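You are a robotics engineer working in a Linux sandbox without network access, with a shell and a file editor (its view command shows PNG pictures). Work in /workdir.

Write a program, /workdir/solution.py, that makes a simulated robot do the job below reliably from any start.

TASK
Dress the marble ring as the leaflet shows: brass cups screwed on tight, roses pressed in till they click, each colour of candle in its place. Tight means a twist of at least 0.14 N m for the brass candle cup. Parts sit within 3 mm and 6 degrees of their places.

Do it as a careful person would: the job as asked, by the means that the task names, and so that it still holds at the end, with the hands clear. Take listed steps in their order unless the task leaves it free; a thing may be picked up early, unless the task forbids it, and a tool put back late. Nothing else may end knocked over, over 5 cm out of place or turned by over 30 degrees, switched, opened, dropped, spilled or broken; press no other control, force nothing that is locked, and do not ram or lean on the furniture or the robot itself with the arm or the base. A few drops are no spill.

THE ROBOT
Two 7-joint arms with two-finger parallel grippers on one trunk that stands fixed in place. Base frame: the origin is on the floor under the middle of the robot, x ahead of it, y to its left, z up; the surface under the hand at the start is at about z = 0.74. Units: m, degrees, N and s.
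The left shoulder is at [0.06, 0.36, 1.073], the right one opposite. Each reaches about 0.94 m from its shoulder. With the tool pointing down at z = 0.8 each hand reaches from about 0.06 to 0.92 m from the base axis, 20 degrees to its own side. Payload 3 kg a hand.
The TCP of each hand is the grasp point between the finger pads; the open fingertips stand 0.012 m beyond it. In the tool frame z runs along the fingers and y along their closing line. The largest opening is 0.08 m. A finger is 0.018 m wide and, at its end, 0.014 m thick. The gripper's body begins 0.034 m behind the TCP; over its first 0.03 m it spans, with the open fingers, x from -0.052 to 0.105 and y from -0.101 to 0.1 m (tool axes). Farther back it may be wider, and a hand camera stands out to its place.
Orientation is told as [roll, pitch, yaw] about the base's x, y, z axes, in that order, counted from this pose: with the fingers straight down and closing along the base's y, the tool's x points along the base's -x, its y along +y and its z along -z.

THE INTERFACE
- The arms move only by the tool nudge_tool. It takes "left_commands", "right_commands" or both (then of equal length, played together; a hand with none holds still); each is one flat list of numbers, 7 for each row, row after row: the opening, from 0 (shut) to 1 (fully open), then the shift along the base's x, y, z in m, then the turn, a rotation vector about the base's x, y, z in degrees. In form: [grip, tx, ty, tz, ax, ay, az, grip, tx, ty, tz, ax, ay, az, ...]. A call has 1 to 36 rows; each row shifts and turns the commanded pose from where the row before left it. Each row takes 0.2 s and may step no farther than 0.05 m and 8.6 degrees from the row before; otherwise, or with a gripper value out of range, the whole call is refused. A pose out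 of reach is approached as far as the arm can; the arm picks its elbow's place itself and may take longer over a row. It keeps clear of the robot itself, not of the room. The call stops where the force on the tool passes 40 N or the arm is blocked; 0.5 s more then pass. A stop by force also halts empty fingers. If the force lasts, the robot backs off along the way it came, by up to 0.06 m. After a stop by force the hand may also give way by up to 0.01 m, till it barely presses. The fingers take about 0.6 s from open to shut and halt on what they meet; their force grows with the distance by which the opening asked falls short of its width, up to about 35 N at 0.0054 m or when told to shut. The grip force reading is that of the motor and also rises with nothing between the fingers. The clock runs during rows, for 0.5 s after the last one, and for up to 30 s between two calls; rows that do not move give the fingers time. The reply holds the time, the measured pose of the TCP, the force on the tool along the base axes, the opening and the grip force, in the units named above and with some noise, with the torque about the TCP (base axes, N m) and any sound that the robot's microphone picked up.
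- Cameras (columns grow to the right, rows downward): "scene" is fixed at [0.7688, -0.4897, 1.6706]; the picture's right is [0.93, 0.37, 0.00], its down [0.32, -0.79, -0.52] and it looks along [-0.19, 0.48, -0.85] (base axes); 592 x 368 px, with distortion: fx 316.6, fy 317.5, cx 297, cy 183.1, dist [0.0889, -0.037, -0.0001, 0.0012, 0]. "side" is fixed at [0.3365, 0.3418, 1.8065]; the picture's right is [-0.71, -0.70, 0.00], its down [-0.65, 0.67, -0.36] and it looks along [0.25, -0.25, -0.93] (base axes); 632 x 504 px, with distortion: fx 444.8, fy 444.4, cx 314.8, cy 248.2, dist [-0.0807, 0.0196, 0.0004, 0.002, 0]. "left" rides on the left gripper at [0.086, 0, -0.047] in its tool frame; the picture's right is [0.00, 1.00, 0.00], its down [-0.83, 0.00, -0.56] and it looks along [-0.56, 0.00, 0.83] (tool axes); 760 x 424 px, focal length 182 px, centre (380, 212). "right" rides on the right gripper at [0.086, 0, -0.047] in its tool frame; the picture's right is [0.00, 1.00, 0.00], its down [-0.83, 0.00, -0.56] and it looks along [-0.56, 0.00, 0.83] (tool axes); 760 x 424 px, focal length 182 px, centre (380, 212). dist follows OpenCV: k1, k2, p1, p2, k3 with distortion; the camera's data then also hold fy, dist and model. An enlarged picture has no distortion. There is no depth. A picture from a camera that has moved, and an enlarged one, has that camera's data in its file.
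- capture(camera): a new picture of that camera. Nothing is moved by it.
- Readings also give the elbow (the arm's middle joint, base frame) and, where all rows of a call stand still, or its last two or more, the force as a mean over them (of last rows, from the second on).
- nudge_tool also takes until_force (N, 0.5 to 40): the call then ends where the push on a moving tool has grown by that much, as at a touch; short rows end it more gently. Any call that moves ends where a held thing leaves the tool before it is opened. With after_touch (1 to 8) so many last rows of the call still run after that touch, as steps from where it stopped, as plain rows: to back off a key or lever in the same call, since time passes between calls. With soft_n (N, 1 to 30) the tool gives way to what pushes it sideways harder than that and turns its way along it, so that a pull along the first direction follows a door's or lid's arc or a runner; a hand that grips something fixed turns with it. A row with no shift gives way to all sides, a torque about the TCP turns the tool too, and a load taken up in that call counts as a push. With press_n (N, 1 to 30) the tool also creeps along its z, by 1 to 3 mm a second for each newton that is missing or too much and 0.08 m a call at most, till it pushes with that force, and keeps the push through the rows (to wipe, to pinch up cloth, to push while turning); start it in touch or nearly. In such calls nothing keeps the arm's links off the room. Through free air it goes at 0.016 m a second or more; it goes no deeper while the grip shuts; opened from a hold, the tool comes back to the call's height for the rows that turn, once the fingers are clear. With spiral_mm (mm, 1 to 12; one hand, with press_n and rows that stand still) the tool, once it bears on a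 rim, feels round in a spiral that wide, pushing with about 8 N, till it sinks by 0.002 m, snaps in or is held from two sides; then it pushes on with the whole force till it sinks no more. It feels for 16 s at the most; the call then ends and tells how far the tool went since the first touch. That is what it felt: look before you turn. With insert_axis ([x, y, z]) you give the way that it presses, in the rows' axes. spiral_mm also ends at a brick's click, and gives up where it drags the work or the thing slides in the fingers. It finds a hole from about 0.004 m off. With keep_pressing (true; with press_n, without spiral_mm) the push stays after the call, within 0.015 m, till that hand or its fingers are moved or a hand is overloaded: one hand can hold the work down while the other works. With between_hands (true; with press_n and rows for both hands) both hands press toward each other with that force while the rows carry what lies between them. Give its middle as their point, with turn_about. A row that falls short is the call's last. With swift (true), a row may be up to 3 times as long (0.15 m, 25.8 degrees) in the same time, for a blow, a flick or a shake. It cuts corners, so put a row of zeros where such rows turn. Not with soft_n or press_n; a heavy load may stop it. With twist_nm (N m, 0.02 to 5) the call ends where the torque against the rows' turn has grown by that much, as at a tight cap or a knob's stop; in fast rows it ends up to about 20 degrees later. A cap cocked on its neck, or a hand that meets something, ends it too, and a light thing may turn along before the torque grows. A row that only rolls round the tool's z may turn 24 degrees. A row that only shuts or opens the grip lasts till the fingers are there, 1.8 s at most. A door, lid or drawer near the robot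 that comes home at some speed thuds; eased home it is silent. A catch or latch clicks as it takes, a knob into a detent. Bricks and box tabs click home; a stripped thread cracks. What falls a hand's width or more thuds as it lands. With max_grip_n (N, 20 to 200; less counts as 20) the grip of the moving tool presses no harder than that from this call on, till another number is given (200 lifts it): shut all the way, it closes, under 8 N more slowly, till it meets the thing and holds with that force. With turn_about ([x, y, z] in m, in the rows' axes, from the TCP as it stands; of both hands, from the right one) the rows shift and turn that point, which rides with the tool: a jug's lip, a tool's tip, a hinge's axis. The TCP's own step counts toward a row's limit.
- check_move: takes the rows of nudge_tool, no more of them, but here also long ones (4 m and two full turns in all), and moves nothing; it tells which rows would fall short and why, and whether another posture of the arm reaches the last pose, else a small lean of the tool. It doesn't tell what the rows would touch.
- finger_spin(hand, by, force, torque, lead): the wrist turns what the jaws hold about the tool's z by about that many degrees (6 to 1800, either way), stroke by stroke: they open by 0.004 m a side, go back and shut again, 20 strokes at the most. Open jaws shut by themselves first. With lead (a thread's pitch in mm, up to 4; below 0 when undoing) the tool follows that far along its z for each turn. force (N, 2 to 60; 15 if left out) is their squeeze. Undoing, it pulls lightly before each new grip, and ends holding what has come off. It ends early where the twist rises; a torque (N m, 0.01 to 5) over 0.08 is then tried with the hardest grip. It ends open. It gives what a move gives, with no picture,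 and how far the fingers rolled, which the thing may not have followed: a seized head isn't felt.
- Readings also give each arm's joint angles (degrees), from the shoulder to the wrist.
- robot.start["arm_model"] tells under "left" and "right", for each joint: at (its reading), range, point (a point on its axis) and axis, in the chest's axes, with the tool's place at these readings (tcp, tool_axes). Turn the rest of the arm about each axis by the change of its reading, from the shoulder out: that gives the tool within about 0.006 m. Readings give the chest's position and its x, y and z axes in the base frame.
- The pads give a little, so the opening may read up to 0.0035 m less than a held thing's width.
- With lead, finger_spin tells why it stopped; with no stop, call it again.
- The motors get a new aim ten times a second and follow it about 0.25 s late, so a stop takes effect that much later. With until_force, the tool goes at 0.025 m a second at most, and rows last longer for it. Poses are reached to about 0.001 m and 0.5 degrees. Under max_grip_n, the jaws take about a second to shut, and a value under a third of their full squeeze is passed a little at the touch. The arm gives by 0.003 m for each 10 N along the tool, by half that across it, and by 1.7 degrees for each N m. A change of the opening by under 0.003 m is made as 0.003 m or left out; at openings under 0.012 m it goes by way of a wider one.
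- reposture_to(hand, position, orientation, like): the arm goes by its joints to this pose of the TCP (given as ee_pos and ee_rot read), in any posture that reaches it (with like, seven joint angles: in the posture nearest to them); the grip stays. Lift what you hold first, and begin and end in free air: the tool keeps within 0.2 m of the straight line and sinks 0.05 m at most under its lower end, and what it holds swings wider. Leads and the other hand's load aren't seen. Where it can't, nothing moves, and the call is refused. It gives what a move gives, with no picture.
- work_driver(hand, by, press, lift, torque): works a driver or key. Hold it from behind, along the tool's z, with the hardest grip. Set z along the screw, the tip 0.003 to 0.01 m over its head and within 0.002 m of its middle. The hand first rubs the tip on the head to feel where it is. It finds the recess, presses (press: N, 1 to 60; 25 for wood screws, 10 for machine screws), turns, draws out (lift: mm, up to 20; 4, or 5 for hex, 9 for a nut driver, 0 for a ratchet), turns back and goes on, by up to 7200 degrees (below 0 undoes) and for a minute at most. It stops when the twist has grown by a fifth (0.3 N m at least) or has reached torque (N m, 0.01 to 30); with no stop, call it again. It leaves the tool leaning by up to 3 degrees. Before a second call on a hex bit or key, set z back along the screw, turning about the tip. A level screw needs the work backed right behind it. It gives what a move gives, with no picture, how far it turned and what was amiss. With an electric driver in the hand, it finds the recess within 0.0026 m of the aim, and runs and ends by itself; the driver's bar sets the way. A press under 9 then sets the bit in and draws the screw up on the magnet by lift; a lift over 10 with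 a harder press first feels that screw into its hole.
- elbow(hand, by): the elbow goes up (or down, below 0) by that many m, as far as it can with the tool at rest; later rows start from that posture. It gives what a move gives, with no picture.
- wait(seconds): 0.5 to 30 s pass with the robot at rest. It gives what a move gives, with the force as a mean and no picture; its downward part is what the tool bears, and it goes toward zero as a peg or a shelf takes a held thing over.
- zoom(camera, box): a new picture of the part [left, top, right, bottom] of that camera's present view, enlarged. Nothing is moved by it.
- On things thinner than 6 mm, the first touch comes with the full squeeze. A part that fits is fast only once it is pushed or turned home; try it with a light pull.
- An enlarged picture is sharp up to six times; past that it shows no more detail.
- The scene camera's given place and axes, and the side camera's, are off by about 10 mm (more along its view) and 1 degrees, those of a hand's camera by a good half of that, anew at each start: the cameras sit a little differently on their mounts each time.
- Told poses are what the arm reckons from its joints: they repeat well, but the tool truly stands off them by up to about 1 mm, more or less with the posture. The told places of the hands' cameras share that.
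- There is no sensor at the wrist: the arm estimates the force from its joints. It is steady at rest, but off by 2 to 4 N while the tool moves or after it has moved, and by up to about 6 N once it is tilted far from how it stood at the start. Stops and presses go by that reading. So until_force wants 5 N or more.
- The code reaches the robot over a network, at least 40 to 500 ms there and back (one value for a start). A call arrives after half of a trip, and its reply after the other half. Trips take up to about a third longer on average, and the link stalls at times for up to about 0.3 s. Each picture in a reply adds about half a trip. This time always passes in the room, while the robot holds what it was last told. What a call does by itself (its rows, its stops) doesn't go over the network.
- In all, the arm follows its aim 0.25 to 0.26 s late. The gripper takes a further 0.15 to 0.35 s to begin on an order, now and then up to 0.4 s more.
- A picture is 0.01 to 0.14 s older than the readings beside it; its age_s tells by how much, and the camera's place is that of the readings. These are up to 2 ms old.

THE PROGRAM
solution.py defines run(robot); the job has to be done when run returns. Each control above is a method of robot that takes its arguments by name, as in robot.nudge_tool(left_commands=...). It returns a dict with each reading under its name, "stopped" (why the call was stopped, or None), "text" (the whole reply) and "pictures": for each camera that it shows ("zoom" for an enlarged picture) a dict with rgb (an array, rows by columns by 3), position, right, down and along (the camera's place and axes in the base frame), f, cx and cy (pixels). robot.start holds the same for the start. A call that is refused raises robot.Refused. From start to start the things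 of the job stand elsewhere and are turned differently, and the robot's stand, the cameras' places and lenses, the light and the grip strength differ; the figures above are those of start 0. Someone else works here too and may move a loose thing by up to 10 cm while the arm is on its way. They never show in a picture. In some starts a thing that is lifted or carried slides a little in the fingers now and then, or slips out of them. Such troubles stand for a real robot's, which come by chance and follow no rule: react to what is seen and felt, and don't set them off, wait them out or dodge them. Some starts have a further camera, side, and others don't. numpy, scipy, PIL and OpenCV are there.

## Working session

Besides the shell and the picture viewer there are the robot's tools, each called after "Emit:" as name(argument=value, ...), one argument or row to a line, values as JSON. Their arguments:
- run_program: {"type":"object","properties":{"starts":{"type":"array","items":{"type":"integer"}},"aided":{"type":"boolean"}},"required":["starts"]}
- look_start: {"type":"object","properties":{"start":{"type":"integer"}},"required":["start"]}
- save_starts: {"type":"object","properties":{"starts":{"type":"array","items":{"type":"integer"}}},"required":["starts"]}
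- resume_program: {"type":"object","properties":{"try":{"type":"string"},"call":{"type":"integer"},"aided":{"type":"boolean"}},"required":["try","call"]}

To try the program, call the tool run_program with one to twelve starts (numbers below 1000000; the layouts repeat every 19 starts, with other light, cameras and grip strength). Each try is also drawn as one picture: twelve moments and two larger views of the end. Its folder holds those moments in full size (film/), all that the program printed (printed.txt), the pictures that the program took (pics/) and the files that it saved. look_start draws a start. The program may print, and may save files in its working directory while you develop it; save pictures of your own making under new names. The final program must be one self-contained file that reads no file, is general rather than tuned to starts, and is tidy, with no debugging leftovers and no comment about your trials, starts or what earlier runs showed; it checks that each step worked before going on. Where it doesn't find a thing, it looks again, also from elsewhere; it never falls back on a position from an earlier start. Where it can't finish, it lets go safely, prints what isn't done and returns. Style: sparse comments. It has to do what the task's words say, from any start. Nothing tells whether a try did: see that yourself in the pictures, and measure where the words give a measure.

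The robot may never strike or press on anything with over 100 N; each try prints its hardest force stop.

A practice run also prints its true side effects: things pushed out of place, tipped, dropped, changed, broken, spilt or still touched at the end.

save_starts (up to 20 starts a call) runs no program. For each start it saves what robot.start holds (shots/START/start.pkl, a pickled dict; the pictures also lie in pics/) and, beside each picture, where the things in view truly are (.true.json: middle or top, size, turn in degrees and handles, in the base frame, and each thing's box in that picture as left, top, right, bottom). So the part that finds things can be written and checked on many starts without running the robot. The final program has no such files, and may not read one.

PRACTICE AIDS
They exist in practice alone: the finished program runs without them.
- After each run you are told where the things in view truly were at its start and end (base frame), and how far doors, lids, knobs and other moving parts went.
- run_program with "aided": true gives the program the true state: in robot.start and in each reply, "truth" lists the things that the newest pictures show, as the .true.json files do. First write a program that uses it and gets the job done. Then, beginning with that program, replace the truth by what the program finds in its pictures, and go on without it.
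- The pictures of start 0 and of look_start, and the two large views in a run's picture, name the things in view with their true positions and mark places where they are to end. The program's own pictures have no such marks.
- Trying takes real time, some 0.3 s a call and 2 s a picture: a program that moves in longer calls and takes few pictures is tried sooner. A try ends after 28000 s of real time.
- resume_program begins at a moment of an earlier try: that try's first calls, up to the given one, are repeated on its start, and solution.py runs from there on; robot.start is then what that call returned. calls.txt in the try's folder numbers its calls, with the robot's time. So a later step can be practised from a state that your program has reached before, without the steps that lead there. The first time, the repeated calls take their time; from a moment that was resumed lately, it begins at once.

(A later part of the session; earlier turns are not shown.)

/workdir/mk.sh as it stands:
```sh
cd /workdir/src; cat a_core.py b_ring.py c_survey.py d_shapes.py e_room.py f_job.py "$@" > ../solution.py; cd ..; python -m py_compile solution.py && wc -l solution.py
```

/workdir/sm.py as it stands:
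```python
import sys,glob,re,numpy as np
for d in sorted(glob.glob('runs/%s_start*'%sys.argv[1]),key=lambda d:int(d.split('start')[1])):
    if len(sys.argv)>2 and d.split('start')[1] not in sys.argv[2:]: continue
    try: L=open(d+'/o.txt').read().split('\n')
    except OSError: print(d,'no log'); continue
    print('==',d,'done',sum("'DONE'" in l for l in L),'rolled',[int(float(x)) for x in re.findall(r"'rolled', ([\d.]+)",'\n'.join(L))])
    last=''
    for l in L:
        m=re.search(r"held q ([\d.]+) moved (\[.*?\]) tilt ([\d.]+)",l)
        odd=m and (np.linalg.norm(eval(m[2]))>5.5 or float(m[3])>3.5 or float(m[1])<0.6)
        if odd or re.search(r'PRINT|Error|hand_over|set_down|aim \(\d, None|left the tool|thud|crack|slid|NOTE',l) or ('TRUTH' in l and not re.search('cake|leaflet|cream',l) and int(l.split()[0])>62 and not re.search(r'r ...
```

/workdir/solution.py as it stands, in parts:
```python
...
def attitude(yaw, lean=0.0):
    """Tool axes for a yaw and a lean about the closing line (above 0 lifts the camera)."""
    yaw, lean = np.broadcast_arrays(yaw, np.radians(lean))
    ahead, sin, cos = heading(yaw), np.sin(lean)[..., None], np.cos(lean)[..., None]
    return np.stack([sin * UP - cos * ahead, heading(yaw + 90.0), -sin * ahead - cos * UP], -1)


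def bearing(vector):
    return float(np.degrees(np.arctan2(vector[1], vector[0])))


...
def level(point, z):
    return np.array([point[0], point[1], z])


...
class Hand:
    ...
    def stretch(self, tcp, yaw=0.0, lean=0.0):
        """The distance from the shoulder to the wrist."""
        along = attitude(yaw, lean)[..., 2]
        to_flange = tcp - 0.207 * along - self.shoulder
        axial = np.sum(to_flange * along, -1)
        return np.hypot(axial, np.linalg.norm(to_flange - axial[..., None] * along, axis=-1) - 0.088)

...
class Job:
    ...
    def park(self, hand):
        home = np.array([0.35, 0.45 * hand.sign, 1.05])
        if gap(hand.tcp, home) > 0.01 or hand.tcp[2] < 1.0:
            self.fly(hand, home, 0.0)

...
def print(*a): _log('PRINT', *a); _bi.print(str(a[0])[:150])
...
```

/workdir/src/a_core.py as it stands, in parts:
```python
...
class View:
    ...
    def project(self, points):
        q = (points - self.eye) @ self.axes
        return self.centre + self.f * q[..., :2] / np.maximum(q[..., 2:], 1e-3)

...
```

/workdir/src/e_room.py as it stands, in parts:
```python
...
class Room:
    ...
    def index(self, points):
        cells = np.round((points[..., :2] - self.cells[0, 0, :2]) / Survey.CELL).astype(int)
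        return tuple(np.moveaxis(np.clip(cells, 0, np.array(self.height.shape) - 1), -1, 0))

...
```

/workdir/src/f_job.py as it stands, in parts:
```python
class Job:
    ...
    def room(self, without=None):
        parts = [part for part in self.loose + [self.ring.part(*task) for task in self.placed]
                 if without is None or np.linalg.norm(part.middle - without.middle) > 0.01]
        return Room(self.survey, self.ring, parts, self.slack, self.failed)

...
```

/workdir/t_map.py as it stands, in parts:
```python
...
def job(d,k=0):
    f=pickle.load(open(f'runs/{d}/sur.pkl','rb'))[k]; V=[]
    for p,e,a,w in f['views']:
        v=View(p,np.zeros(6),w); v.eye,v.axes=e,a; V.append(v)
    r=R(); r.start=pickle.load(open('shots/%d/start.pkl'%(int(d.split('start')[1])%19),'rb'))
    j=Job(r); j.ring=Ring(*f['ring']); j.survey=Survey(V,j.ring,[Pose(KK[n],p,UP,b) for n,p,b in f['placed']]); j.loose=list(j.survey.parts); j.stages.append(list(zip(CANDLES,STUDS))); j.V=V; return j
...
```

Emit:
run_program(
  starts=[0,1,3,5,6,7],
  aided=true,
)

```text
start 0: the program ran to its end; ended at 2097 s after 935 calls; force stops 0; side effects: none; picture: runs/020_start0/film.png
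truly, at the start (base frame, m): red dinner candle middle [0.488, -0.057, 0.776], turned -133.0 degrees; yellow dinner candle middle [0.666, -0.12, 0.796], turned -72.0 degrees; green dinner candle middle [0.717, -0.28, 0.806], turned -72.0 degrees; purple dinner candle middle [0.683, -0.173, 0.816], turned -72.0 degrees; brass candle cup middle [0.654, 0.186, 0.755], turned 174.0 degrees; brass candle cup middle [0.657, 0.341, 0.755], turned -123.0 degrees; brass candle cup middle [0.649, -0.386, 0.755], turned -143.0 degrees; brass candle cup middle [0.818, -0.275, 0.755], turned 80.0 degrees; pink wax rose middle [0.721, 0.507, 0.757], turned 48.0 degrees; pink wax rose middle [0.659, 0.434, 0.757], turned 80.0 degrees; pink wax rose middle [0.502, 0.197, 0.757], turned 166.0 degrees; pink wax rose middle [0.615, 0.26, 0.757], turned -11.0 degrees; candle block middle [0.692, -0.2, 0.757], turned -72.0 degrees; rose rack middle [0.73, 0.3, 0.75], turned -90.0 degrees; yellow wax cake wedge middle [0.625, -0.465, 0.763], turned 110.0 degrees; marble ring middle [0.684, 0.04, 0.756], turned -90.0 degrees
truly, at the end (base frame, m): red dinner candle middle [0.488, -0.057, 0.776], turned -133.0 degrees; yellow dinner candle middle [0.666, -0.12, 0.796], turned -72.0 degrees; green dinner candle middle [0.717, -0.28, 0.806], turned -72.0 degrees; purple dinner candle middle [0.683, -0.173, 0.816], turned -72.0 degrees; brass candle cup middle [0.741, 0.09, 0.779], turned 75.0 degrees; brass candle cup middle [0.631, 0.093, 0.779], turned -137.0 degrees; brass candle cup middle [0.739, -0.02, 0.779], turned -48.0 degrees; brass candle cup middle [0.629, -0.017, 0.779], turned 95.0 degrees; pink wax rose middle [0.683, -0.041, 0.769], turned 38.0 degrees; pink wax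 rose middle [0.66, 0.132, 0.779], turned 84.0 degrees; pink wax rose middle [0.607, 0.038, 0.769], turned -114.0 degrees; pink wax rose middle [0.687, 0.115, 0.769], turned 143.0 degrees; yellow wax cake wedge middle [0.625, -0.465, 0.763], turned 110.0 degrees; pink wax cake wedge middle [0.62, -0.565, 0.763], turned 80.0 degrees
Setback: forced drop.
Setback: the left hand does not reach its pose.
Setback: forced drop.
Setback: no rose can be reached.
Setback: no rose can be reached.
Setback: no rose can be reached.
Setback: no rose can be reached.
Setback: no rose can be reached.
Setback: no rose can be reached.
Setback: no rose can be reached.
Setback: no rose can be reached.
Setback: no rose can be reached.
Setback: no rose can be reached.
Setback: no rose can be reached.
Setback: no rose can be reached.
Setback: no rose can be reached.
Setback: no rose can be reached.
Not done: 1 x rose.
Not done: 1 x purple candle.
Not done: 1 x green candle.
Not done: 1 x yellow candle.
Not done: 1 x red candle.

start 1: the program ran to its end; ended at 2738 s after 1259 calls; force stops 0; side effects: cr rose2 is still touched; picture: runs/020_start1/film.png
truly, at the start (base frame, m): red dinner candle middle [0.657, -0.206, 0.776], turned 136.0 degrees; yellow dinner candle middle [0.535, -0.163, 0.796], turned -94.0 degrees; green dinner candle middle [0.525, -0.331, 0.806], turned -94.0 degrees; purple dinner candle middle [0.532, -0.219, 0.816], turned -94.0 degrees; brass candle cup middle [0.395, 0.076, 0.755], turned 84.0 degrees; brass candle cup middle [0.433, 0.263, 0.755], turned -47.0 degrees; brass candle cup middle [0.424, 0.016, 0.755], turned 57.0 degrees; brass candle cup middle [0.759, -0.308, 0.755], turned -169.0 degrees; pink wax rose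 middle [0.526, 0.37, 0.757], turned 156.0 degrees; pink wax rose middle [0.736, 0.311, 0.757], turned 87.0 degrees; pink wax rose middle [0.425, 0.188, 0.757], turned 107.0 degrees; pink wax rose middle [0.655, 0.462, 0.757], turned 3.0 degrees; rose rack middle [0.63, 0.3, 0.75], turned -90.0 degrees; candle block middle [0.53, -0.247, 0.757], turned -94.0 degrees; cream centre candle middle [0.625, -0.46, 0.785], turned -90.0 degrees; marble ring middle [0.584, 0.04, 0.756], turned -90.0 degrees
truly, at the end (base frame, m): red dinner candle middle [0.657, -0.206, 0.776], turned 136.0 degrees; yellow dinner candle middle [0.535, -0.163, 0.796], turned -94.0 degrees; green dinner candle middle [0.525, -0.331, 0.806], turned -94.0 degrees; purple dinner candle middle [0.532, -0.219, 0.816], turned -94.0 degrees; brass candle cup middle [0.528, 0.097, 0.779], turned 114.0 degrees; brass candle cup middle [0.527, -0.014, 0.779], turned -85.0 degrees; brass candle cup middle [0.639, 0.096, 0.779], turned 55.0 degrees; brass candle cup middle [0.638, -0.015, 0.779], turned -95.0 degrees; pink wax rose middle [0.582, -0.037, 0.769], turned 163.0 degrees; pink wax rose middle [0.505, 0.042, 0.769], turned 19.0 degrees; pink wax rose middle [0.355, -0.451, 1.044], turned -88.0 degrees; pink wax rose middle [0.584, 0.119, 0.769], turned 142.0 degrees; yellow wax cake wedge middle [0.525, -0.465, 0.763], turned 110.0 degrees; pink wax cake wedge middle [0.52, -0.565, 0.763], turned 80.0 degrees; cream centre candle middle [0.625, -0.46, 0.785], turned -90.0 degrees; candle block middle [0.53, -0.247, 0.757], turned -94.0 degrees
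Setback: forced drop.
Setback: the rose is not where it was.
Setback: forced drop.
Setback: the right hand does not reach its pose.
Setback: the right hand does not reach its pose.
Setback: the right hand does not reach its pose.
Setback: the right hand does not reach its pose.
Setback: the right hand does not reach its pose.
Setback: the right hand does not reach its pose.
Setback: the right hand does not reach its pose.
Setback: the right hand does not reach its pose.
Setback: the right hand does not reach its pose.
Not done: 1 x rose.
Not done: 1 x purple candle.
Not done: 1 x green candle.
Not done: 1 x yellow candle.
Not done: 1 x red candle.

start 3: the program ran to its end; ended at 2301 s after 1077 calls; force stops 0; side effects: none; picture: runs/020_start3/film.png
truly, at the start (base frame, m): red dinner candle middle [0.708, -0.231, 0.776], turned -47.0 degrees; yellow dinner candle middle [0.601, -0.17, 0.796], turned -85.0 degrees; green dinner candle middle [0.617, -0.338, 0.806], turned -85.0 degrees; purple dinner candle middle [0.607, -0.226, 0.816], turned -85.0 degrees; brass candle cup middle [0.43, 0.23, 0.755], turned 50.0 degrees; brass candle cup middle [0.675, 0.451, 0.755], turned -155.0 degrees; brass candle cup middle [0.747, -0.356, 0.755], turned -140.0 degrees; brass candle cup middle [0.516, -0.252, 0.755], turned 70.0 degrees; pink wax rose middle [0.486, 0.275, 0.757], turned 13.0 degrees; pink wax rose middle [0.814, 0.317, 0.757], turned -21.0 degrees; pink wax rose middle [0.499, 0.222, 0.757], turned -94.0 degrees; pink wax rose middle [0.733, 0.143, 0.757], turned -26.0 degrees; rose rack middle [0.63, 0.25, 0.75], turned -90.0 degrees; yellow wax cake wedge middle [0.525, -0.515, 0.763], turned 110.0 degrees; candle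 block middle [0.609, -0.254, 0.757], turned -85.0 degrees; cream centre candle middle [0.625, -0.51, 0.785], turned -90.0 degrees
truly, at the end (base frame, m): red dinner candle middle [0.708, -0.231, 0.776], turned -47.0 degrees; yellow dinner candle middle [0.601, -0.17, 0.796], turned -85.0 degrees; green dinner candle middle [0.617, -0.338, 0.806], turned -85.0 degrees; purple dinner candle middle [0.607, -0.226, 0.816], turned -85.0 degrees; brass candle cup middle [0.528, 0.044, 0.779], turned 127.0 degrees; brass candle cup middle [0.638, 0.046, 0.779], turned -120.0 degrees; brass candle cup middle [0.639, -0.065, 0.779], turned -160.0 degrees; brass candle cup middle [0.529, -0.066, 0.779], turned 70.0 degrees; pink wax rose middle [0.506, -0.011, 0.769], turned -19.0 degrees; pink wax rose middle [0.861, 0.323, 0.755], turned -83.0 degrees; pink wax rose middle [0.662, -0.009, 0.769], turned 122.0 degrees; pink wax rose middle [0.583, 0.068, 0.769], turned -16.0 degrees; yellow wax cake wedge middle [0.525, -0.515, 0.763], turned 110.0 degrees; pink wax cake wedge middle [0.52, -0.615, 0.763], turned 80.0 degrees; cream centre candle middle [0.625, -0.51, 0.785], turned -90.0 degrees; brown wax cake wedge middle [0.625, -0.61, 0.763], turned 60.0 degrees
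Setback: the left hand was stopped on its way: stopped in row 5 (left hand): the held thing left the tool; the commanded pose is now the measured one.
Setback: forced drop.
Setback: the rose is not where it was.
Setback: forced drop.
Setback: something is in the way of the rose.
Setback: the rose is not where it was.
Setback: no rose can be reached.
Setback: no rose can be reached.
Setback: no rose can be reached.
Setback: no rose can be reached.
Setback: no rose can be reached.
Setback: no rose can be reached.
Setback: no rose can be reached.
Setback: no rose can be reached.
Setback: no rose can be reached.
Setback: no rose can be reached.
Setback: no rose can be reached.
Not done: 1 x rose.
Not done: 1 x purple candle.
Not done: 1 x green candle.
Not done: 1 x yellow candle.
Not done: 1 x red candle.

start 5: the program ran to its end; ended at 2042 s after 1097 calls; force stops 0; side effects: none; picture: runs/020_start5/film.png
truly, at the start (base frame, m): red dinner candle middle [0.549, -0.277, 0.776], turned 86.0 degrees; yellow dinner candle middle [0.651, -0.117, 0.796], turned -96.0 degrees; green dinner candle middle [0.635, -0.285, 0.806], turned -96.0 degrees; purple dinner candle middle [0.646, -0.173, 0.816], turned -96.0 degrees; brass candle cup middle [0.727, 0.236, 0.755], turned -121.0 degrees; brass candle cup middle [0.417, 0.287, 0.755], turned -172.0 degrees; brass candle cup middle [0.681, -0.052, 0.755], turned -110.0 degrees; brass candle cup middle [0.72, -0.175, 0.755], turned -139.0 degrees; pink wax rose middle [0.41, 0.178, 0.757], turned 143.0 degrees; pink wax rose middle [0.506, 0.324, 0.757], turned -75.0 degrees; pink wax rose middle [0.589, 0.502, 0.757], turned 88.0 degrees; pink wax rose middle [0.765, 0.475, 0.757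], turned 121.0 degrees; marble ring middle [0.584, 0.09, 0.756], turned -90.0 degrees; rose rack middle [0.63, 0.35, 0.75], turned -90.0 degrees; candle block middle [0.643, -0.201, 0.757], turned -96.0 degrees; leaflet middle [0.872, 0.077, 0.873], turned -92.0 degrees
truly, at the end (base frame, m): red dinner candle middle [0.528, 0.143, 0.813], turned 94.0 degrees; yellow dinner candle middle [0.639, 0.144, 0.823], turned -62.0 degrees; green dinner candle middle [0.639, 0.033, 0.833], turned -124.0 degrees; purple dinner candle middle [0.636, -0.05, 0.75], turned -27.0 degrees; brass candle cup middle [0.639, 0.143, 0.779], turned -121.0 degrees; brass candle cup middle [0.529, 0.143, 0.779], turned 155.0 degrees; brass candle cup middle [0.529, 0.033, 0.779], turned 38.0 degrees; brass candle cup middle [0.639, 0.033, 0.779], turned 81.0 degrees; pink wax rose middle [0.662, 0.088, 0.769], turned 91.0 degrees; pink wax rose middle [0.584, 0.01, 0.769], turned -70.0 degrees; pink wax rose middle [0.584, 0.166, 0.769], turned -48.0 degrees; pink wax rose middle [0.506, 0.088, 0.769], turned -172.0 degrees; yellow wax cake wedge middle [0.525, -0.415, 0.763], turned 110.0 degrees; pink wax cake wedge middle [0.52, -0.515, 0.763], turned 80.0 degrees; cream centre candle middle [0.625, -0.41, 0.785], turned -90.0 degrees; brown wax cake wedge middle [0.625, -0.51, 0.763], turned 60.0 degrees
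Setback: forced drop.
Setback: forced drop.
Setback: the rose is not where it was.
Setback: forced drop.
Setback: no purple candle can be reached.
Setback: no red candle can be reached.
Setback: no purple candle can be reached.
Setback: no purple candle can be reached.
Setback: no purple candle can be reached.
Setback: no purple candle can be reached.
Setback: no red candle can be reached.
Setback: no purple candle can be reached.
Setback: no purple candle can be reached.
Setback: no purple candle can be reached.
Setback: no purple candle can be reached.
Setback: no red candle can be reached.
Setback: no purple candle can be reached.
Not done: 1 x purple candle.
Not done: 1 x red candle.

start 6: the program ran to its end; ended at 1603 s after 736 calls; force stops 0; side effects: none; picture: runs/020_start6/film.png
truly, at the start (base frame, m): red dinner candle middle [0.47, -0.21, 0.776], turned 98.0 degrees; yellow dinner candle middle [0.644, -0.257, 0.796], turned -98.0 degrees; green dinner candle middle [0.62, -0.423, 0.806], turned -98.0 degrees; purple dinner candle middle [0.636, -0.312, 0.816], turned -98.0 degrees; brass candle cup middle [0.759, 0.132, 0.755], turned 36.0 degrees; brass candle cup middle [0.42, 0.097, 0.755], turned 93.0 degrees; brass candle cup middle [0.437, -0.399, 0.755], turned 22.0 degrees; brass candle cup middle [0.51, -0.323, 0.755], turned 121.0 degrees; pink wax rose middle [0.52, 0.326, 0.757], turned -5.0 degrees; pink wax rose middle [0.787, 0.251, 0.757], turned 126.0 degrees; pink wax rose middle [0.706, 0.17, 0.757], turned 96.0 degrees; pink wax rose middle [0.513, 0.126, 0.757], turned 104.0 degrees; cream centre candle middle [0.625, -0.56, 0.785], turned -90.0 degrees; yellow wax cake wedge middle [0.525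, -0.565, 0.763], turned 110.0 degrees; candle block middle [0.632, -0.34, 0.757], turned -98.0 degrees; rose rack middle [0.63, 0.2, 0.75], turned -90.0 degrees
truly, at the end (base frame, m): red dinner candle middle [0.47, -0.21, 0.776], turned 98.0 degrees; yellow dinner candle middle [0.644, -0.257, 0.796], turned -98.0 degrees; green dinner candle middle [0.62, -0.423, 0.806], turned -98.0 degrees; purple dinner candle middle [0.636, -0.312, 0.816], turned -98.0 degrees; brass candle cup middle [0.759, 0.064, 0.755], turned 39.0 degrees; brass candle cup middle [0.528, -0.012, 0.779], turned 95.0 degrees; brass candle cup middle [0.525, -0.122, 0.779], turned 23.0 degrees; brass candle cup middle [0.636, -0.125, 0.779], turned 114.0 degrees; pink wax rose middle [0.52, 0.326, 0.757], turned -5.0 degrees; pink wax rose middle [0.787, 0.251, 0.757], turned 126.0 degrees; pink wax rose middle [0.706, 0.17, 0.757], turned 96.0 degrees; pink wax rose middle [0.513, 0.126, 0.757], turned 104.0 degrees; yellow wax cake wedge middle [0.525, -0.565, 0.763], turned 110.0 degrees; pink wax cake wedge middle [0.52, -0.665, 0.763], turned 80.0 degrees; cream centre candle middle [0.625, -0.56, 0.785], turned -90.0 degrees; candle block middle [0.632, -0.34, 0.757], turned -98.0 degrees
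Setback: forced drop.
Setback: no cup can be reached.
Setback: no cup can be reached.
Setback: no cup can be reached.
Setback: no cup can be reached.
Setback: no cup can be reached.
Setback: no cup can be reached.
Setback: no cup can be reached.
Setback: no cup can be reached.
Setback: no cup can be reached.
Setback: no cup can be reached.
Setback: no cup can be reached.
Setback: no cup can be reached.
Setback: no cup can be reached.
Setback: no cup can be reached.
Setback: no cup can be reached.
Setback: no cup can be reached.
Not done: 1 x cup.
Not done: 4 x rose.
Not done: 1 x purple candle.
Not done: 1 x green candle.
Not done: 1 x yellow candle.
Not done: 1 x red candle.

start 7: the program ran to its end; ended at 1824 s after 818 calls; force stops 0; side effects: cr purple is still touched; picture: runs/020_start7/film.png
truly, at the start (base frame, m): red dinner candle middle [0.685, -0.302, 0.776], turned -44.0 degrees; yellow dinner candle middle [0.563, -0.222, 0.796], turned -72.0 degrees; green dinner candle middle [0.616, -0.381, 0.806], turned -72.0 degrees; purple dinner candle middle [0.581, -0.275, 0.816], turned -72.0 degrees; brass candle cup middle [0.721, 0.225, 0.755], turned -177.0 degrees; brass candle cup middle [0.734, 0.391, 0.755], turned 141.0 degrees; brass candle cup middle [0.431, -0.295, 0.755], turned 24.0 degrees; brass candle cup middle [0.739, -0.426, 0.755], turned 163.0 degrees; pink wax rose middle [0.349, 0.168, 0.757], turned 20.0 degrees; pink wax rose middle [0.656, 0.348, 0.757], turned 162.0 degrees; pink wax rose middle [0.338, 0.084, 0.757], turned 27.0 degrees; pink wax rose middle [0.688, -0.217, 0.757], turned -78.0 degrees; candle block middle [0.59, -0.302, 0.757], turned -72.0 degrees; rose rack middle [0.63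, 0.2, 0.75], turned -90.0 degrees; yellow wax cake wedge middle [0.525, -0.565, 0.763], turned 110.0 degrees; marble ring middle [0.584, -0.06, 0.756], turned -90.0 degrees
truly, at the end (base frame, m): red dinner candle middle [0.53, -0.003, 0.813], turned -63.0 degrees; yellow dinner candle middle [0.641, -0.008, 0.823], turned -44.0 degrees; green dinner candle middle [0.635, -0.118, 0.833], turned -62.0 degrees; purple dinner candle middle [0.488, -0.199, 0.908], turned -57.0 degrees; brass candle cup middle [0.53, -0.002, 0.779], turned -159.0 degrees; brass candle cup middle [0.64, -0.009, 0.779], turned 143.0 degrees; brass candle cup middle [0.634, -0.119, 0.779], turned 20.0 degrees; brass candle cup middle [0.524, -0.113, 0.779], turned 101.0 degrees; pink wax rose middle [0.504, -0.056, 0.769], turned 16.0 degrees; pink wax rose middle [0.66, -0.065, 0.769], turned -28.0 degrees; pink wax rose middle [0.586, 0.017, 0.769], turned 44.0 degrees; pink wax rose middle [0.578, -0.138, 0.769], turned -74.0 degrees; candle block middle [0.59, -0.302, 0.757], turned -72.0 degrees; marble ring middle [0.576, -0.06, 0.756], turned -93.0 degrees; yellow wax cake wedge middle [0.525, -0.565, 0.763], turned 110.0 degrees; pink wax cake wedge middle [0.52, -0.665, 0.763], turned 80.0 degrees
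Setback: forced drop.
Setback: forced drop.
Setback: forced drop.
Setback: the left hand does not reach its pose.
Setback: the left hand does not reach its pose.
Setback: the left hand does not reach its pose.
Setback: the left hand does not reach its pose.
Setback: the left hand does not reach its pose.
Setback: the left hand does not reach its pose.
Setback: the left hand does not reach its pose.
Setback: the left hand does not reach its pose.
Setback: the left hand does not reach its pose.
Setback: the left hand does not reach its pose.
Setback: the left hand does not reach its pose.
Setback: the left hand does not reach its pose.
Not done: 1 x purple candle.
```

```bash
cd /workdir; python sm.py 020 | grep -v "no .* can be reached" | awk '!s[$3$4$5$6$7$8$9]++ || /==/' | cut -c1-215
```

```text
== runs/020_start0 done 7 rolled [1109, 1075, 1074, 1101]
130  307 fit cup held q 0.94 moved [0.7, -0.1, -0.5] tilt 4.2 ('err', [1.0, -0.8, -0.8], 0)
184  501 NOTE forced drop cup [689.0, 149.0, 851.0]
185  502 TRUTH brass candle cup [0.696, 0.186, 0.755] 0 153.0
186  504 PRINT Setback: forced drop.
223  581 NOTE any cup q 0.89 guess [697.0, 187.0, 755.0] tilt 0 fit tilt 0 to 0 ('err', [0.8, 0.7, -0.8], 0)
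292  794 fit cup held q 0.73 moved [-1.0, 0.8, -0.1] tilt 4.6 ('err', [-0.4, -0.2, -0.9], 0)
352  976 NOTE short left [688.0, 115.0, 810.0] -1 0 at [686.0, 115.0, 808.0] -1 0 [20.5, 42.0, 0.9, 97.3, -0.3, 41.0, 19.9] stretch 0.589
352  976 PRINT Setback: the left hand does not reach its pose.
387 1043 NOTE any rose q 0.96 guess [687.0, 115.0, 763.0] tilt 0 fit tilt 0 to 0 ('err', [-0.4, -0.5, 0.2], 0)
399 1065 NOTE forced drop rose [679.0, 109.0, 857.0]
438 1141 NOTE any rose q 0.93 guess [655.0, 132.0, 778.0] tilt 0 fit tilt 85 to 174 ('err', [0.1, 0.2, -2.1], 90)
935 2097 PRINT Not done: 1 x rose.
935 2097 PRINT Not done: 1 x purple candle.
935 2097 PRINT Not done: 1 x green candle.
935 2097 PRINT Not done: 1 x yellow candle.
935 2097 PRINT Not done: 1 x red candle.
== runs/020_start1 done 7 rolled [1072, 1074, 1088, 1099]
180  534 NOTE forced drop cup [532.0, -15.0, 860.0]
218  616 NOTE any cup q 0.96 guess [564.0, 1.0, 755.0] tilt 0 fit tilt 87 to 67 ('err', [0.3, 0.2, -0.8], 88)
236  656 set_down ([358.0, -59.0, 760.0], 45)
242  666 NOTE any cup q 0.91 guess [358.0, -59.0, 760.0] tilt 45 fit tilt 0 to 0 ('err', [-0.4, -0.7, -0.4], 0)
360 1079 PRINT Setback: the rose is not where it was.
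395 1158 NOTE any rose q 0.93 guess [405.0, 238.0, 763.0] tilt 0 fit tilt 91 to 106 ('err', [-0.8, 0.5, 0.2], 90)
409 1183 NOTE forced drop rose [531.0, 345.0, 857.0]
410 1184 TRUTH pink wax rose [0.533, 0.345, 0.757] 0 156.0
448 1272 NOTE any rose q 1.00 guess [532.0, 346.0, 763.0] tilt 0 fit tilt 0 to 0 ('err', [-0.1, 0.3, -0.0], 0)
552 1481 set_down ([363.0, -61.0, 765.0], 50)
559 1494 NOTE any rose q 0.92 guess [363.0, -61.0, 765.0] tilt 50 fit tilt 48 to 141 ('err', [-1.0, 1.0, -1.3], 51)
577 1530 set_down ([364.0, -60.0, 755.0], 50)
583 1538 NOTE any rose q 1.00 guess [364.0, -60.0, 755.0] tilt 50 fit tilt 50 to -170 ('err', [-0.7, -0.6, -0.5], 51)
600 1571 set_down ([363.0, -60.0, 755.0], 50)
606 1579 NOTE any rose q 0.97 guess [363.0, -60.0, 755.0] tilt 50 fit tilt 50 to 179 ('err', [-1.1, -0.1, -0.6], 51)
627 1619 NOTE any rose q 0.99 guess [363.0, -60.0, 755.0] tilt 50 fit tilt 50 to 178 ('err', [-1.5, -0.1, -0.4], 51)
669 1696 set_down ([364.0, -60.0, 754.0], 50)
713 1777 set_down ([363.0, -60.0, 756.0], 50)
741 1824 NOTE any rose q 0.98 guess [363.0, -60.0, 755.0] tilt 50 fit tilt 50 to 178 ('err', [-0.8, 0.4, -0.4], 51)
758 1856 set_down ([362.0, -60.0, 755.0], 50)
764 1864 NOTE any rose q 0.99 guess [362.0, -60.0, 755.0] tilt 50 fit tilt 50 to 179 ('err', [-1.4, -0.4, -0.3], 51)
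782 1898 set_down ([363.0, -59.0, 754.0], 50)
805 1939 set_down ([363.0, -59.0, 755.0], 50)
856 2030 NOTE any rose q 0.98 guess [364.0, -60.0, 755.0] tilt 50 fit tilt 49 to -180 ('err', [-0.8, 0.0, -0.4], 51)
918 2145 set_down ([365.0, -60.0, 756.0], 50)
924 2152 NOTE any rose q 0.99 guess [365.0, -60.0, 756.0] tilt 50 fit tilt 50 to -169 ('err', [-0.8, 0.1, -0.1], 51)
945 2191 NOTE any rose q 0.95 guess [363.0, -60.0, 756.0] tilt 50 fit tilt 49 to -178 ('err', [-1.4, -0.3, -0.6], 51)
1127 2513 NOTE any rose q 0.97 guess [364.0, -60.0, 755.0] tilt 50 fit tilt 49 to -178 ('err', [-0.7, 0.3, -0.4], 51)
1150 2554 NOTE any rose q 0.97 guess [362.0, -60.0, 755.0] tilt 50 fit tilt 49 to -178 ('err', [-1.1, -0.1, -0.3], 51)
1221 2679 NOTE any rose q 0.98 guess [362.0, -60.0, 755.0] tilt 50 fit tilt 48 to -179 ('err', [-1.2, -0.0, -0.5], 51)
1234 2704 NOTE short right [360.0, -60.0, 784.0] -20 -17 at [363.0, -62.0, 783.0] -17 -16 [134.9, -98.7, -102.1, 147.5, -118.7, 99.1, 118.7] stretch 0.330
1234 2704 set_down TROUBLE the right hand does not reach its pose
1234 2704 PRINT Setback: the right hand does not reach its pose.
== runs/020_start3 done 7 rolled [1090, 1070, 1074, 1075]
 76  141 TRUTH brass candle cup [0.426, 0.168, 0.755] 90 -5.0
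 76  141    nudge l {} [461.6, 174.3, 849.8] [0.3, 0.3, 0.8] F [2.1, -0.9, 0.7] o 0.0  stopped in row 5 (left hand): the held thing left the tool; the comman 
 76  141 hover TROUBLE the left hand was stopped on its way: stopped in row 5 (left hand): the held thing left the tool; the commanded pose is now the measured one
 76  141 insert TROUBLE the left hand was stopped on its way: stopped in row 5 (left hand): the held thing left the tool; the commanded pose is now the measured one
 76  141 PRINT Setback: the left hand was stopped on its way: stopped in row 5 (left hand): the held thing left the tool; the commanded pose is now the measured one.
113  210 NOTE any cup q 0.99 guess [427.0, 169.0, 755.0] tilt 0 fit tilt 92 to -95 ('err', [-0.3, 0.3, -1.8], 90)
126  232 NOTE forced drop cup [576.0, 168.0, 849.0]
127  233 TRUTH brass candle cup [0.543, 0.165, 0.755] 90 -85.0
163  298 NOTE any cup q 1.00 guess [543.0, 166.0, 755.0] tilt 0 fit tilt 87 to -174 ('err', [-1.2, 0.7, -1.5], 90)
235  512 fit cup held q 0.79 moved [0.2, -0.3, -0.7] tilt 3.9 ('err', [1.1, 0.1, -0.8], 0)
293  708 set_down ([361.0, 82.0, 756.0], 15)
299  717 NOTE any cup q 0.93 guess [361.0, 82.0, 756.0] tilt 15 fit tilt 0 to 0 ('err', [-0.4, 1.0, -1.1], 0)
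367  901 set_down ([359.0, 88.0, 760.0], 50)
373  908 NOTE any cup q 0.96 guess [359.0, 88.0, 760.0] tilt 50 fit tilt 90 to -174 ('err', [-0.4, 0.3, -1.9], 90)
387  940 set_down ([360.0, 90.0, 759.0], 60)
393  948 NOTE any cup q 0.96 guess [360.0, 90.0, 759.0] tilt 60 fit tilt 88 to -77 ('err', [-0.4, 0.4, -2.5], 88)
411  981 set_down ([360.0, 84.0, 756.0], 10)
417  990 NOTE any cup q 0.95 guess [360.0, 84.0, 756.0] tilt 10 fit tilt 0 to 0 ('err', [0.2, 0.8, -1.6], 0)
429 1009 fit cup held q 0.98 moved [-1.0, -0.3, -0.1] tilt 4.2 ('err', [-0.5, 0.3, -2.6], 1)
536 1270 NOTE any rose q 0.93 guess [866.0, 325.0, 763.0] tilt 0 fit tilt 92 to 6 ('err', [0.0, 0.6, -1.9], 90)
549 1293 NOTE forced drop rose [494.0, 162.0, 858.0]
550 1294 TRUTH pink wax rose [0.494, 0.178, 0.755] 86 2.0
586 1361 NOTE any rose q 0.97 guess [494.0, 186.0, 763.0] tilt 0 fit tilt 0 to 0 ('err', [0.2, 0.8, -1.3], 0)
593 1373 PRINT Setback: something is in the way of the rose.
630 1444 NOTE any rose q 0.99 guess [491.0, 186.0, 763.0] tilt 0 fit tilt 0 to 0 ('err', [-0.0, 0.4, -0.7], 0)
694 1572 NOTE any rose q 0.87 guess [490.0, 185.0, 763.0] tilt 0 fit tilt 90 to 87 ('err', [-0.6, 0.4, -0.7], 90)
712 1606 set_down ([471.0, 195.0, 758.0], 50)
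718 1613 NOTE any rose q 0.98 guess [471.0, 195.0, 758.0] tilt 50 fit tilt 51 to -179 ('err', [-0.7, 0.3, -0.9], 51)
988 2121 NOTE any rose q 0.92 guess [843.0, 330.0, 763.0] tilt 0 fit tilt 91 to 8 ('err', [0.4, 0.5, -1.6], 90)
== runs/020_start5 done 11 rolled [1073, 1073, 1076, 1082]
 76  120 NOTE forced drop cup [508.0, 186.0, 849.0]
 77  121 TRUTH brass candle cup [0.523, 0.231, 0.755] 0 114.0
115  183 NOTE any cup q 0.93 guess [524.0, 230.0, 755.0] tilt 0 fit tilt 0 to 0 ('err', [0.6, -1.1, -1.0], 0)
358  818 NOTE forced drop rose [480.0, 174.0, 858.0]
359  819 TRUTH pink wax rose [0.479, 0.174, 0.756] 0 142.0
359  819    nudge l {} [480.3, 174.0, 858.3] [0.0, 3.8, 2.4] F [-3.0, 1.2, -1.0] o 0.0496   ['heard: thud']
395  876 NOTE any rose q 0.98 guess [478.0, 173.0, 763.0] tilt 0 fit tilt 0 to 0 ('err', [-0.6, -0.6, -0.4], 0)
402  888 NOTE any red candle q 0.69 guess [708.0, -793.0, 768.0] tilt 43 fit tilt 150 to -41 ('err', [172.0, -527.3, -37.4], 0)
406  899 TRUTH pink wax rose [0.813, 0.544, 0.757] 180 175.0
444  968 NOTE any rose q 0.94 guess [811.0, 542.0, 763.0] tilt 0 fit tilt 180 to -180 ('err', [-0.2, 0.2, -2.0], 180)
516 1082 set_down ([476.0, -116.0, 756.0], 105)
523 1092 NOTE any rose q 0.89 guess [476.0, -116.0, 756.0] tilt 105 fit tilt 91 to 0 ('err', [0.2, 0.6, 0.2], 90)
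538 1115 set_down ([468.0, -116.0, 756.0], 50)
544 1120 NOTE any rose q 0.96 guess [468.0, -116.0, 756.0] tilt 50 fit tilt 50 to 1 ('err', [0.8, -0.3, -1.0], 51)
610 1217 NOTE forced drop candle [564.0, -29.0, 965.0]
611 1218 TRUTH purple dinner candle [0.616, -0.044, 0.765] 77 169.0
611 1218    nudge r {} [563.7, -29.4, 965.1] [0.0, 12.4, 42.4] F [-0.2, 1.9, -0.3] o 0.0499   ['heard: thud']
612 1219 TRUTH purple dinner candle [0.636, -0.05, 0.75] 90 -27.0
647 1281 NOTE any purple candle q 1.00 guess [630.0, -55.0, 756.0] tilt 89 fit tilt 89 to 63 ('err', [0.0, -0.3, -0.2], 90)
736 1408 NOTE any red candle q 0.68 guess [708.0, -793.0, 767.0] tilt 44 fit tilt 148 to -45 ('err', [192.2, -948.9, -73.8], 0)
887 1669 NOTE any red candle q 0.66 guess [708.0, -793.0, 768.0] tilt 43 fit tilt 31 to 137 ('err', [185.9, -941.5, -59.6], 0)
1038 1932 NOTE any red candle q 0.65 guess [708.0, -793.0, 768.0] tilt 42 fit tilt 33 to 143 ('err', [186.0, -941.7, -58.6], 0)
== runs/020_start6 done 3 rolled [1073, 1073, 1102]
227  629 NOTE forced drop cup [710.0, 74.0, 851.0]
228  632 TRUTH brass candle cup [0.759, 0.064, 0.755] 0 39.0
228  632    nudge l {} [711.0, 72.5, 851.2] [0.1, -9.6, -13.4] F [-0.2, 0.0, -1.1] o 0.0505   ['heard: thud']
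266  705 NOTE any cup q 0.94 guess [754.0, 62.0, 755.0] tilt 0 fit tilt 0 to 0 ('err', [1.0, -1.8, -0.5], 0)
562 1270 NOTE any cup q 0.91 guess [754.0, 62.0, 755.0] tilt 0 fit tilt 0 to 0 ('err', [1.1, -1.7, -0.6], 0)
736 1603 PRINT Not done: 1 x cup.
736 1603 PRINT Not done: 4 x rose.
== runs/020_start7 done 11 rolled [1082, 1074, 1099, 1071]
 81  149 fit cup held q 0.88 moved [0.1, 0.4, -0.8] tilt 4.2 ('err', [0.2, 0.2, -0.8], 1)
241  688 NOTE forced drop cup [740.0, -425.0, 902.0]
242  690 TRUTH brass candle cup [0.747, -0.349, 0.755] 90 -174.0
242  690    nudge r {} [739.8, -425.3, 902.8] [-0.3, -5.7, 99.4] F [-1.1, -1.2, 0.2] o 0.0497   ['heard: thud']
278  764 NOTE any cup q 0.99 guess [749.0, -348.0, 755.0] tilt 0 fit tilt 90 to 96 ('err', [-0.6, 0.9, -1.6], 90)
297  802 set_down ([476.0, 142.0, 759.0], 60)
304  815 NOTE any cup q 1.00 guess [476.0, 142.0, 759.0] tilt 60 fit tilt 88 to 27 ('err', [-0.2, 1.8, -2.7], 88)
319  846 set_down ([483.0, 145.0, 755.0], 10)
325  854 NOTE any cup q 0.93 guess [483.0, 145.0, 755.0] tilt 10 fit tilt 0 to 0 ('err', [-0.8, 1.4, -1.4], 0)
415 1094 NOTE forced drop rose [503.0, -55.0, 857.0]
416 1096 TRUTH pink wax rose [0.504, -0.056, 0.77] 0 20.0
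451 1163 NOTE any rose q 0.99 guess [506.0, -56.0, 763.0] tilt 0 fit tilt 0 to 0 ('err', [-0.7, -0.2, 0.3], 0)
599 1410 NOTE forced drop candle [557.0, -209.0, 965.0]
600 1411 TRUTH purple dinner candle [0.487, -0.198, 0.751] 90 -58.0
636 1482 NOTE any purple candle q 0.99 guess [493.0, -195.0, 754.0] tilt 90 fit tilt 90 to -148 ('err', [-0.7, 0.3, -1.7], 90)
666 1533 NOTE short left [453.0, -221.0, 848.0] -146 48 at [453.0, -217.0, 993.0] -145 48 [-63.7, -83.2, 91.4, 82.2, 37.0, 74.1, -103.8] stretch 0.636
740 1688 NOTE any purple candle q 0.97 guess [493.0, -194.0, 754.0] tilt 90 fit tilt 91 to -148 ('err', [-0.6, 0.5, -1.7], 90)
744 1702 NOTE short left [453.0, -221.0, 847.0] -146 48 at [451.0, -203.0, 951.0] -142 47 [41.8, 44.5, 34.8, 82.1, -66.1, 89.7, -49.9] stretch 0.636
793 1797 NOTE short left [525.0, -113.0, 946.0] 0 -42 at [454.0, -221.0, 915.0] -146 48 [-78.8, -55.4, 131.8, 84.3, -10.9, 61.5, -74.6] stretch 0.493
796 1800 NOTE short left [468.0, 144.0, 872.0] 2 -42 at [454.0, -221.0, 915.0] -146 48 [-78.8, -55.4, 131.8, 84.3, -10.9, 61.5, -74.6] stretch 0.286
796 1800 set_down TROUBLE the left hand does not reach its pose
```

```bash
cd /workdir; cat t_map.py; cat off.py; ls runs/020_start0/film | head -20
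```

```text
exec(open("off.py").read()); exec(source("a_core","b_ring","c_survey","d_shapes","e_room","f_job"))
KK={k.name:k for k in(CUP,ROSE,STUD,*CANDLES)}
class R: pass
def job(d,k=0):
    f=pickle.load(open(f'runs/{d}/sur.pkl','rb'))[k]; V=[]
    for p,e,a,w in f['views']:
        v=View(p,np.zeros(6),w); v.eye,v.axes=e,a; V.append(v)
    r=R(); r.start=pickle.load(open('shots/%d/start.pkl'%(int(d.split('start')[1])%19),'rb'))
    j=Job(r); j.ring=Ring(*f['ring']); j.survey=Survey(V,j.ring,[Pose(KK[n],p,UP,b) for n,p,b in f['placed']]); j.loose=list(j.survey.parts); j.stages.append(list(zip(CANDLES,STUDS))); j.V=V; return j
def draw(j,out='v/h.png'):
    H=j.room().height; im=cv2.applyColorMap(np.uint8(np.clip(H/0.15,0,1)*255),cv2.COLORMAP_TURBO)[::-1,::-1][:190,40:360]
    im=cv2.resize(im,None,fx=2,fy=2,interpolation=cv2.INTER_NEAREST); cv2.imwrite(out,im); return im
if __name__=='__main__' and len(sys.argv)>1:
    j=job(sys.argv[1],int(sys.argv[2])); im=draw(j)
    v=j.V[int(sys.argv[3])].rgb[::-1,::-1,::-1]; cv2.imwrite('v/h.png',np.hstack([im,cv2.resize(v,(682,380))]))
import pickle,time,glob,json,re,sys
def source(*names): return ''.join(open(f'src/{n}.py').read() for n in names)
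def truth(s):
    T={}
    for f in glob.glob(f'shots/{s}/pics/*.true.json'):
        for t in json.load(open(f))['things']: T[t['name'],tuple(t['centre'])]=t
    return list(T.values())
def load(s):
    D=pickle.load(open(glob.glob(f'runs/01[23]_start{s}/data.pkl')[0],'rb')); CAL=pickle.load(open('cal.pkl','rb')); out={}
    for side in('left','right'):
        m,w,c,b=CAL[s,side]; dz=D['touch'].get(side,0.7763)-0.0123-c[2]
        p=[p for sd,p,_,_ in D['cal'] if sd==side][0]
        m=m.copy(); m[:3]+=dz*np.array([p['right'][2],p['down'][2],p['along'][2]])
        out[side]=(m,w,Ring(c+dz*UP,b))
    V={k:[View(p,*out[sd][:2]) for sd,p,_,_ in D[k]] for k in('cal','survey','leaf','tips')}
    return V,out['left'][2]
def fits(run):
    F=pickle.load(open(run+'/fits.pkl','rb')); K={k.name:k for k in(CUP,ROSE,STUD,*CANDLES)}
    J={j:json.load(open(j)) for j in sorted(glob.glob(run+'/pics/*_zoom.json')) if 'true' not in j}
    for f in F:
        g=[j[:-4]+'png' for j,c in J.items() if np.allclose(c['position'],f['picture']['position'],atol=2e-4) and abs(c['f']-f['picture']['f'])<0.5 and abs(c['cx']-f['picture']['cx'])<1 and abs(c['cy']-f['picture']['cy'])<1]
        if not g: continue
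        p=dict(f['picture']); p['rgb']=cv2.imread(g[0])[...,::-1].copy()
        v=View(p,np.zeros(6),f['white']); v.eye,v.axes=f['eye'],f['axes']; f['view']=v; f['K']=K[f['kind']]
        yield f
def overlay(f,poses,w=380,mask=False):
    v=f['view']; im=v.rgb[::1,::1,::-1].copy()
    if mask: im=np.dstack([np.uint8(200*tint(v.chroma,f['K'].tint))]*3)
    for p,c in zip(poses,((0,255,0),(255,0,0),(0,255,255))):
        for u in v.project(p.outline(v)[0]): cv2.circle(im,tuple(np.round(u).astype(int).tolist()),1,c,-1)
    im=np.ascontiguousarray(im[::-1,380-w//2:380+w//2][:,::-1]); cv2.putText(im,'%d %.2f'%(f['n'],f['share']),(4,16),0,0.5,(0,0,255),1); return im
def grid(ims,cols,out='v/a.png',s=1):
    ims=list(ims); ims+=[0*ims[0]]*(-len(ims)%cols)
    cv2.imwrite(out,cv2.resize(np.vstack([np.hstack(ims[i:i+cols]) for i in range(0,len(ims),cols)]),None,fx=s,fy=s,interpolation=cv2.INTER_AREA))
00_0s.png
01_52s.png
02_107s.png
03_199s.png
04_307s.png
05_487s.png
06_716s.png
07_889s.png
08_1096s.png
09_1423s.png
10_1762s.png
11_2097s.png
```

```bash
cd /workdir; python - <<'E'
exec(open('t_map.py').read().split("if __name__")[0])
ims=[]
for d,p in (('020_start0',(0.66,0.132,0.779)),('020_start3',(0.861,0.323,0.755)),('020_start5',(0.636,-0.05,0.75)),('020_start6',(0.759,0.064,0.755))):
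    j=job(d,-1); p=np.array(p)
    v=min(j.V,key=lambda v:np.linalg.norm(v.eye-p)+ (0 if (np.abs(v.project(p)-[380,212])<[300,150]).all() else 9))
    plan,_=v.plan(v.rgb.astype(np.float32),p,0.15,0.001,0); a=np.uint8(plan[::-1,::-1,::-1])
    H=j.room().height; i,k=j.room().index(p); Hp=np.pad(H,40)[i+3:i+78,k+3:k+78]
    h=cv2.resize(cv2.applyColorMap(np.uint8(np.clip(Hp/0.15,0,1)*255),cv2.COLORMAP_TURBO)[::-1,::-1],a.shape[1::-1],interpolation=cv2.INTER_NEAREST)
    ims.append(np.vstack([a,h]))
cv2.imwrite('v/h.png',np.hstack(ims))
E
```

```text
(no output)
```

View /workdir/v/h.png

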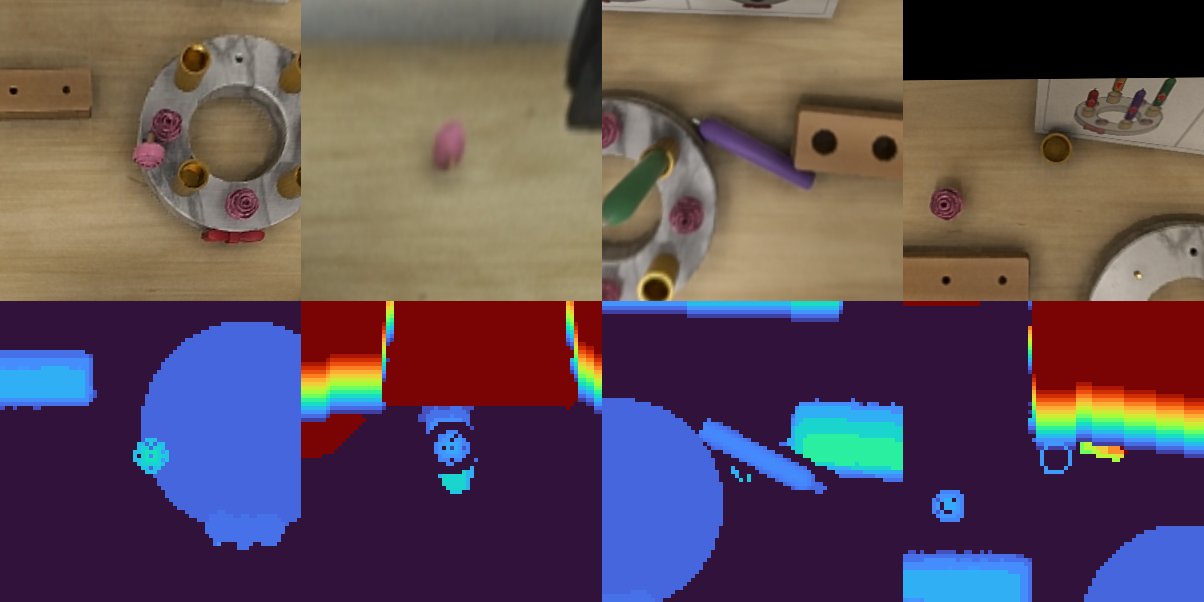

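```bash
cd /workdir; cat > src/x_probe.py <<'E'


import pickle
def run(robot):
    job = Job(robot); h = job.hands[0]
    for hand in job.hands: job.park(hand)
    print(h.reply['left_joint angles'], [j for j in robot.start['arm_model']['left']['range']])
    g = np.random.default_rng(0); out = []
    def long_rows(stops):
        rows = h.rows(stops, 10.0); return rows
    def check(tcp, yaw, lean):
        rows = []; p, y, l, ax = h.tcp, h.yaw, h.lean, h.axes
        for G, Y, L in ((level(tcp, 0.97), yaw, lean), (tcp, yaw, lean)):
            n = int(max(np.ceil(np.hypot(Y - y, L - l) / 25), 1))
            for s in np.arange(1, n + 1) / n:
                a = attitude(y + s * (Y - y), l + s * (L - l)); rows += [1.0, *((G - p) / n), *Rotation.from_matrix(a @ ax.T).as_rotvec(degrees=True)]; ax = a
            p, y, l = G, Y, L
        return robot.check_move(left_commands=[float(x) for x in rows])
    for k in range(900):
        tcp = np.array([g.uniform(0.36, 0.9), g.uniform(-0.3, 0.6), g.choice([0.76, 0.8, 0.87])]); lean = float(g.choice([-50, -40, -25, -15, 0, 15, 30, 40, 48]))
        yaw = bearing(tcp - h.shoulder) + g.uniform(-200, 110)
        if h.stretch(tcp, yaw, lean) > 0.73: continue
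        r = check(tcp, yaw, lean); out.append((tcp, yaw, lean, bearing(tcp - h.shoulder), h.stretch(tcp, yaw, lean), {a: b for a, b in r.items() if a != 'pictures'}))
    pickle.dump(out, open('probe.pkl', 'wb'))
E
cp solution.py /tmp/keep.py; sh mk.sh x_probe.py
```

```text
1386 solution.py
```

Emit:
run_program(
  starts=[7],
  aided=true,
)

```text
start 7: the program ran to its end; ended at 254 s after 705 calls; force stops 0; side effects: none; picture: runs/021_start7/film.png
truly, at the start (base frame, m): red dinner candle middle [0.685, -0.302, 0.776], turned -44.0 degrees; yellow dinner candle middle [0.563, -0.222, 0.796], turned -72.0 degrees; green dinner candle middle [0.616, -0.381, 0.806], turned -72.0 degrees; purple dinner candle middle [0.581, -0.275, 0.816], turned -72.0 degrees; brass candle cup middle [0.721, 0.225, 0.755], turned -177.0 degrees; brass candle cup middle [0.734, 0.391, 0.755], turned 141.0 degrees; brass candle cup middle [0.431, -0.295, 0.755], turned 24.0 degrees; brass candle cup middle [0.739, -0.426, 0.755], turned 163.0 degrees; pink wax rose middle [0.349, 0.168, 0.757], turned 20.0 degrees; pink wax rose middle [0.656, 0.348, 0.757], turned 162.0 degrees; pink wax rose middle [0.338, 0.084, 0.757], turned 27.0 degrees; pink wax rose middle [0.688, -0.217, 0.757], turned -78.0 degrees; candle block middle [0.59, -0.302, 0.757], turned -72.0 degrees; rose rack middle [0.63, 0.2, 0.75], turned -90.0 degrees; yellow wax cake wedge middle [0.525, -0.565, 0.763], turned 110.0 degrees; marble ring middle [0.584, -0.06, 0.756], turned -90.0 degrees
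truly, at the end (base frame, m): red dinner candle middle [0.685, -0.302, 0.776], turned -44.0 degrees; yellow dinner candle middle [0.563, -0.222, 0.796], turned -72.0 degrees; green dinner candle middle [0.616, -0.381, 0.806], turned -72.0 degrees; purple dinner candle middle [0.581, -0.275, 0.816], turned -72.0 degrees; brass candle cup middle [0.721, 0.225, 0.755], turned -177.0 degrees; brass candle cup middle [0.734, 0.391, 0.755], turned 141.0 degrees; brass candle cup middle [0.431, -0.295, 0.755], turned 24.0 degrees; brass candle cup middle [0.739, -0.426, 0.755], turned 163.0 degrees; pink wax rose middle [0.349, 0.168, 0.757], turned 20.0 degrees; pink wax rose middle [0.656, 0.348, 0.757], turned 162.0 degrees; pink wax rose middle [0.338, 0.084, 0.757], turned 27.0 degrees; pink wax rose middle [0.688, -0.217, 0.757], turned -78.0 degrees; yellow wax cake wedge middle [0.525, -0.565, 0.763], turned 110.0 degrees; pink wax cake wedge middle [0.52, -0.665, 0.763], turned 80.0 degrees; cream centre candle middle [0.625, -0.56, 0.785], turned -90.0 degrees; candle block middle [0.59, -0.302, 0.757], turned -72.0 degrees
[-0.6, -46.5, -15.8, 161.2, -12.8, 64.7, -6.2] [[-164.0, 164.0], [-99.0, 99.0], [-164.0, 164.0], [6.0, 174.0], [-164.0, 164.0], [-33.0, 179.0], [-209.0, 119.0]]
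```

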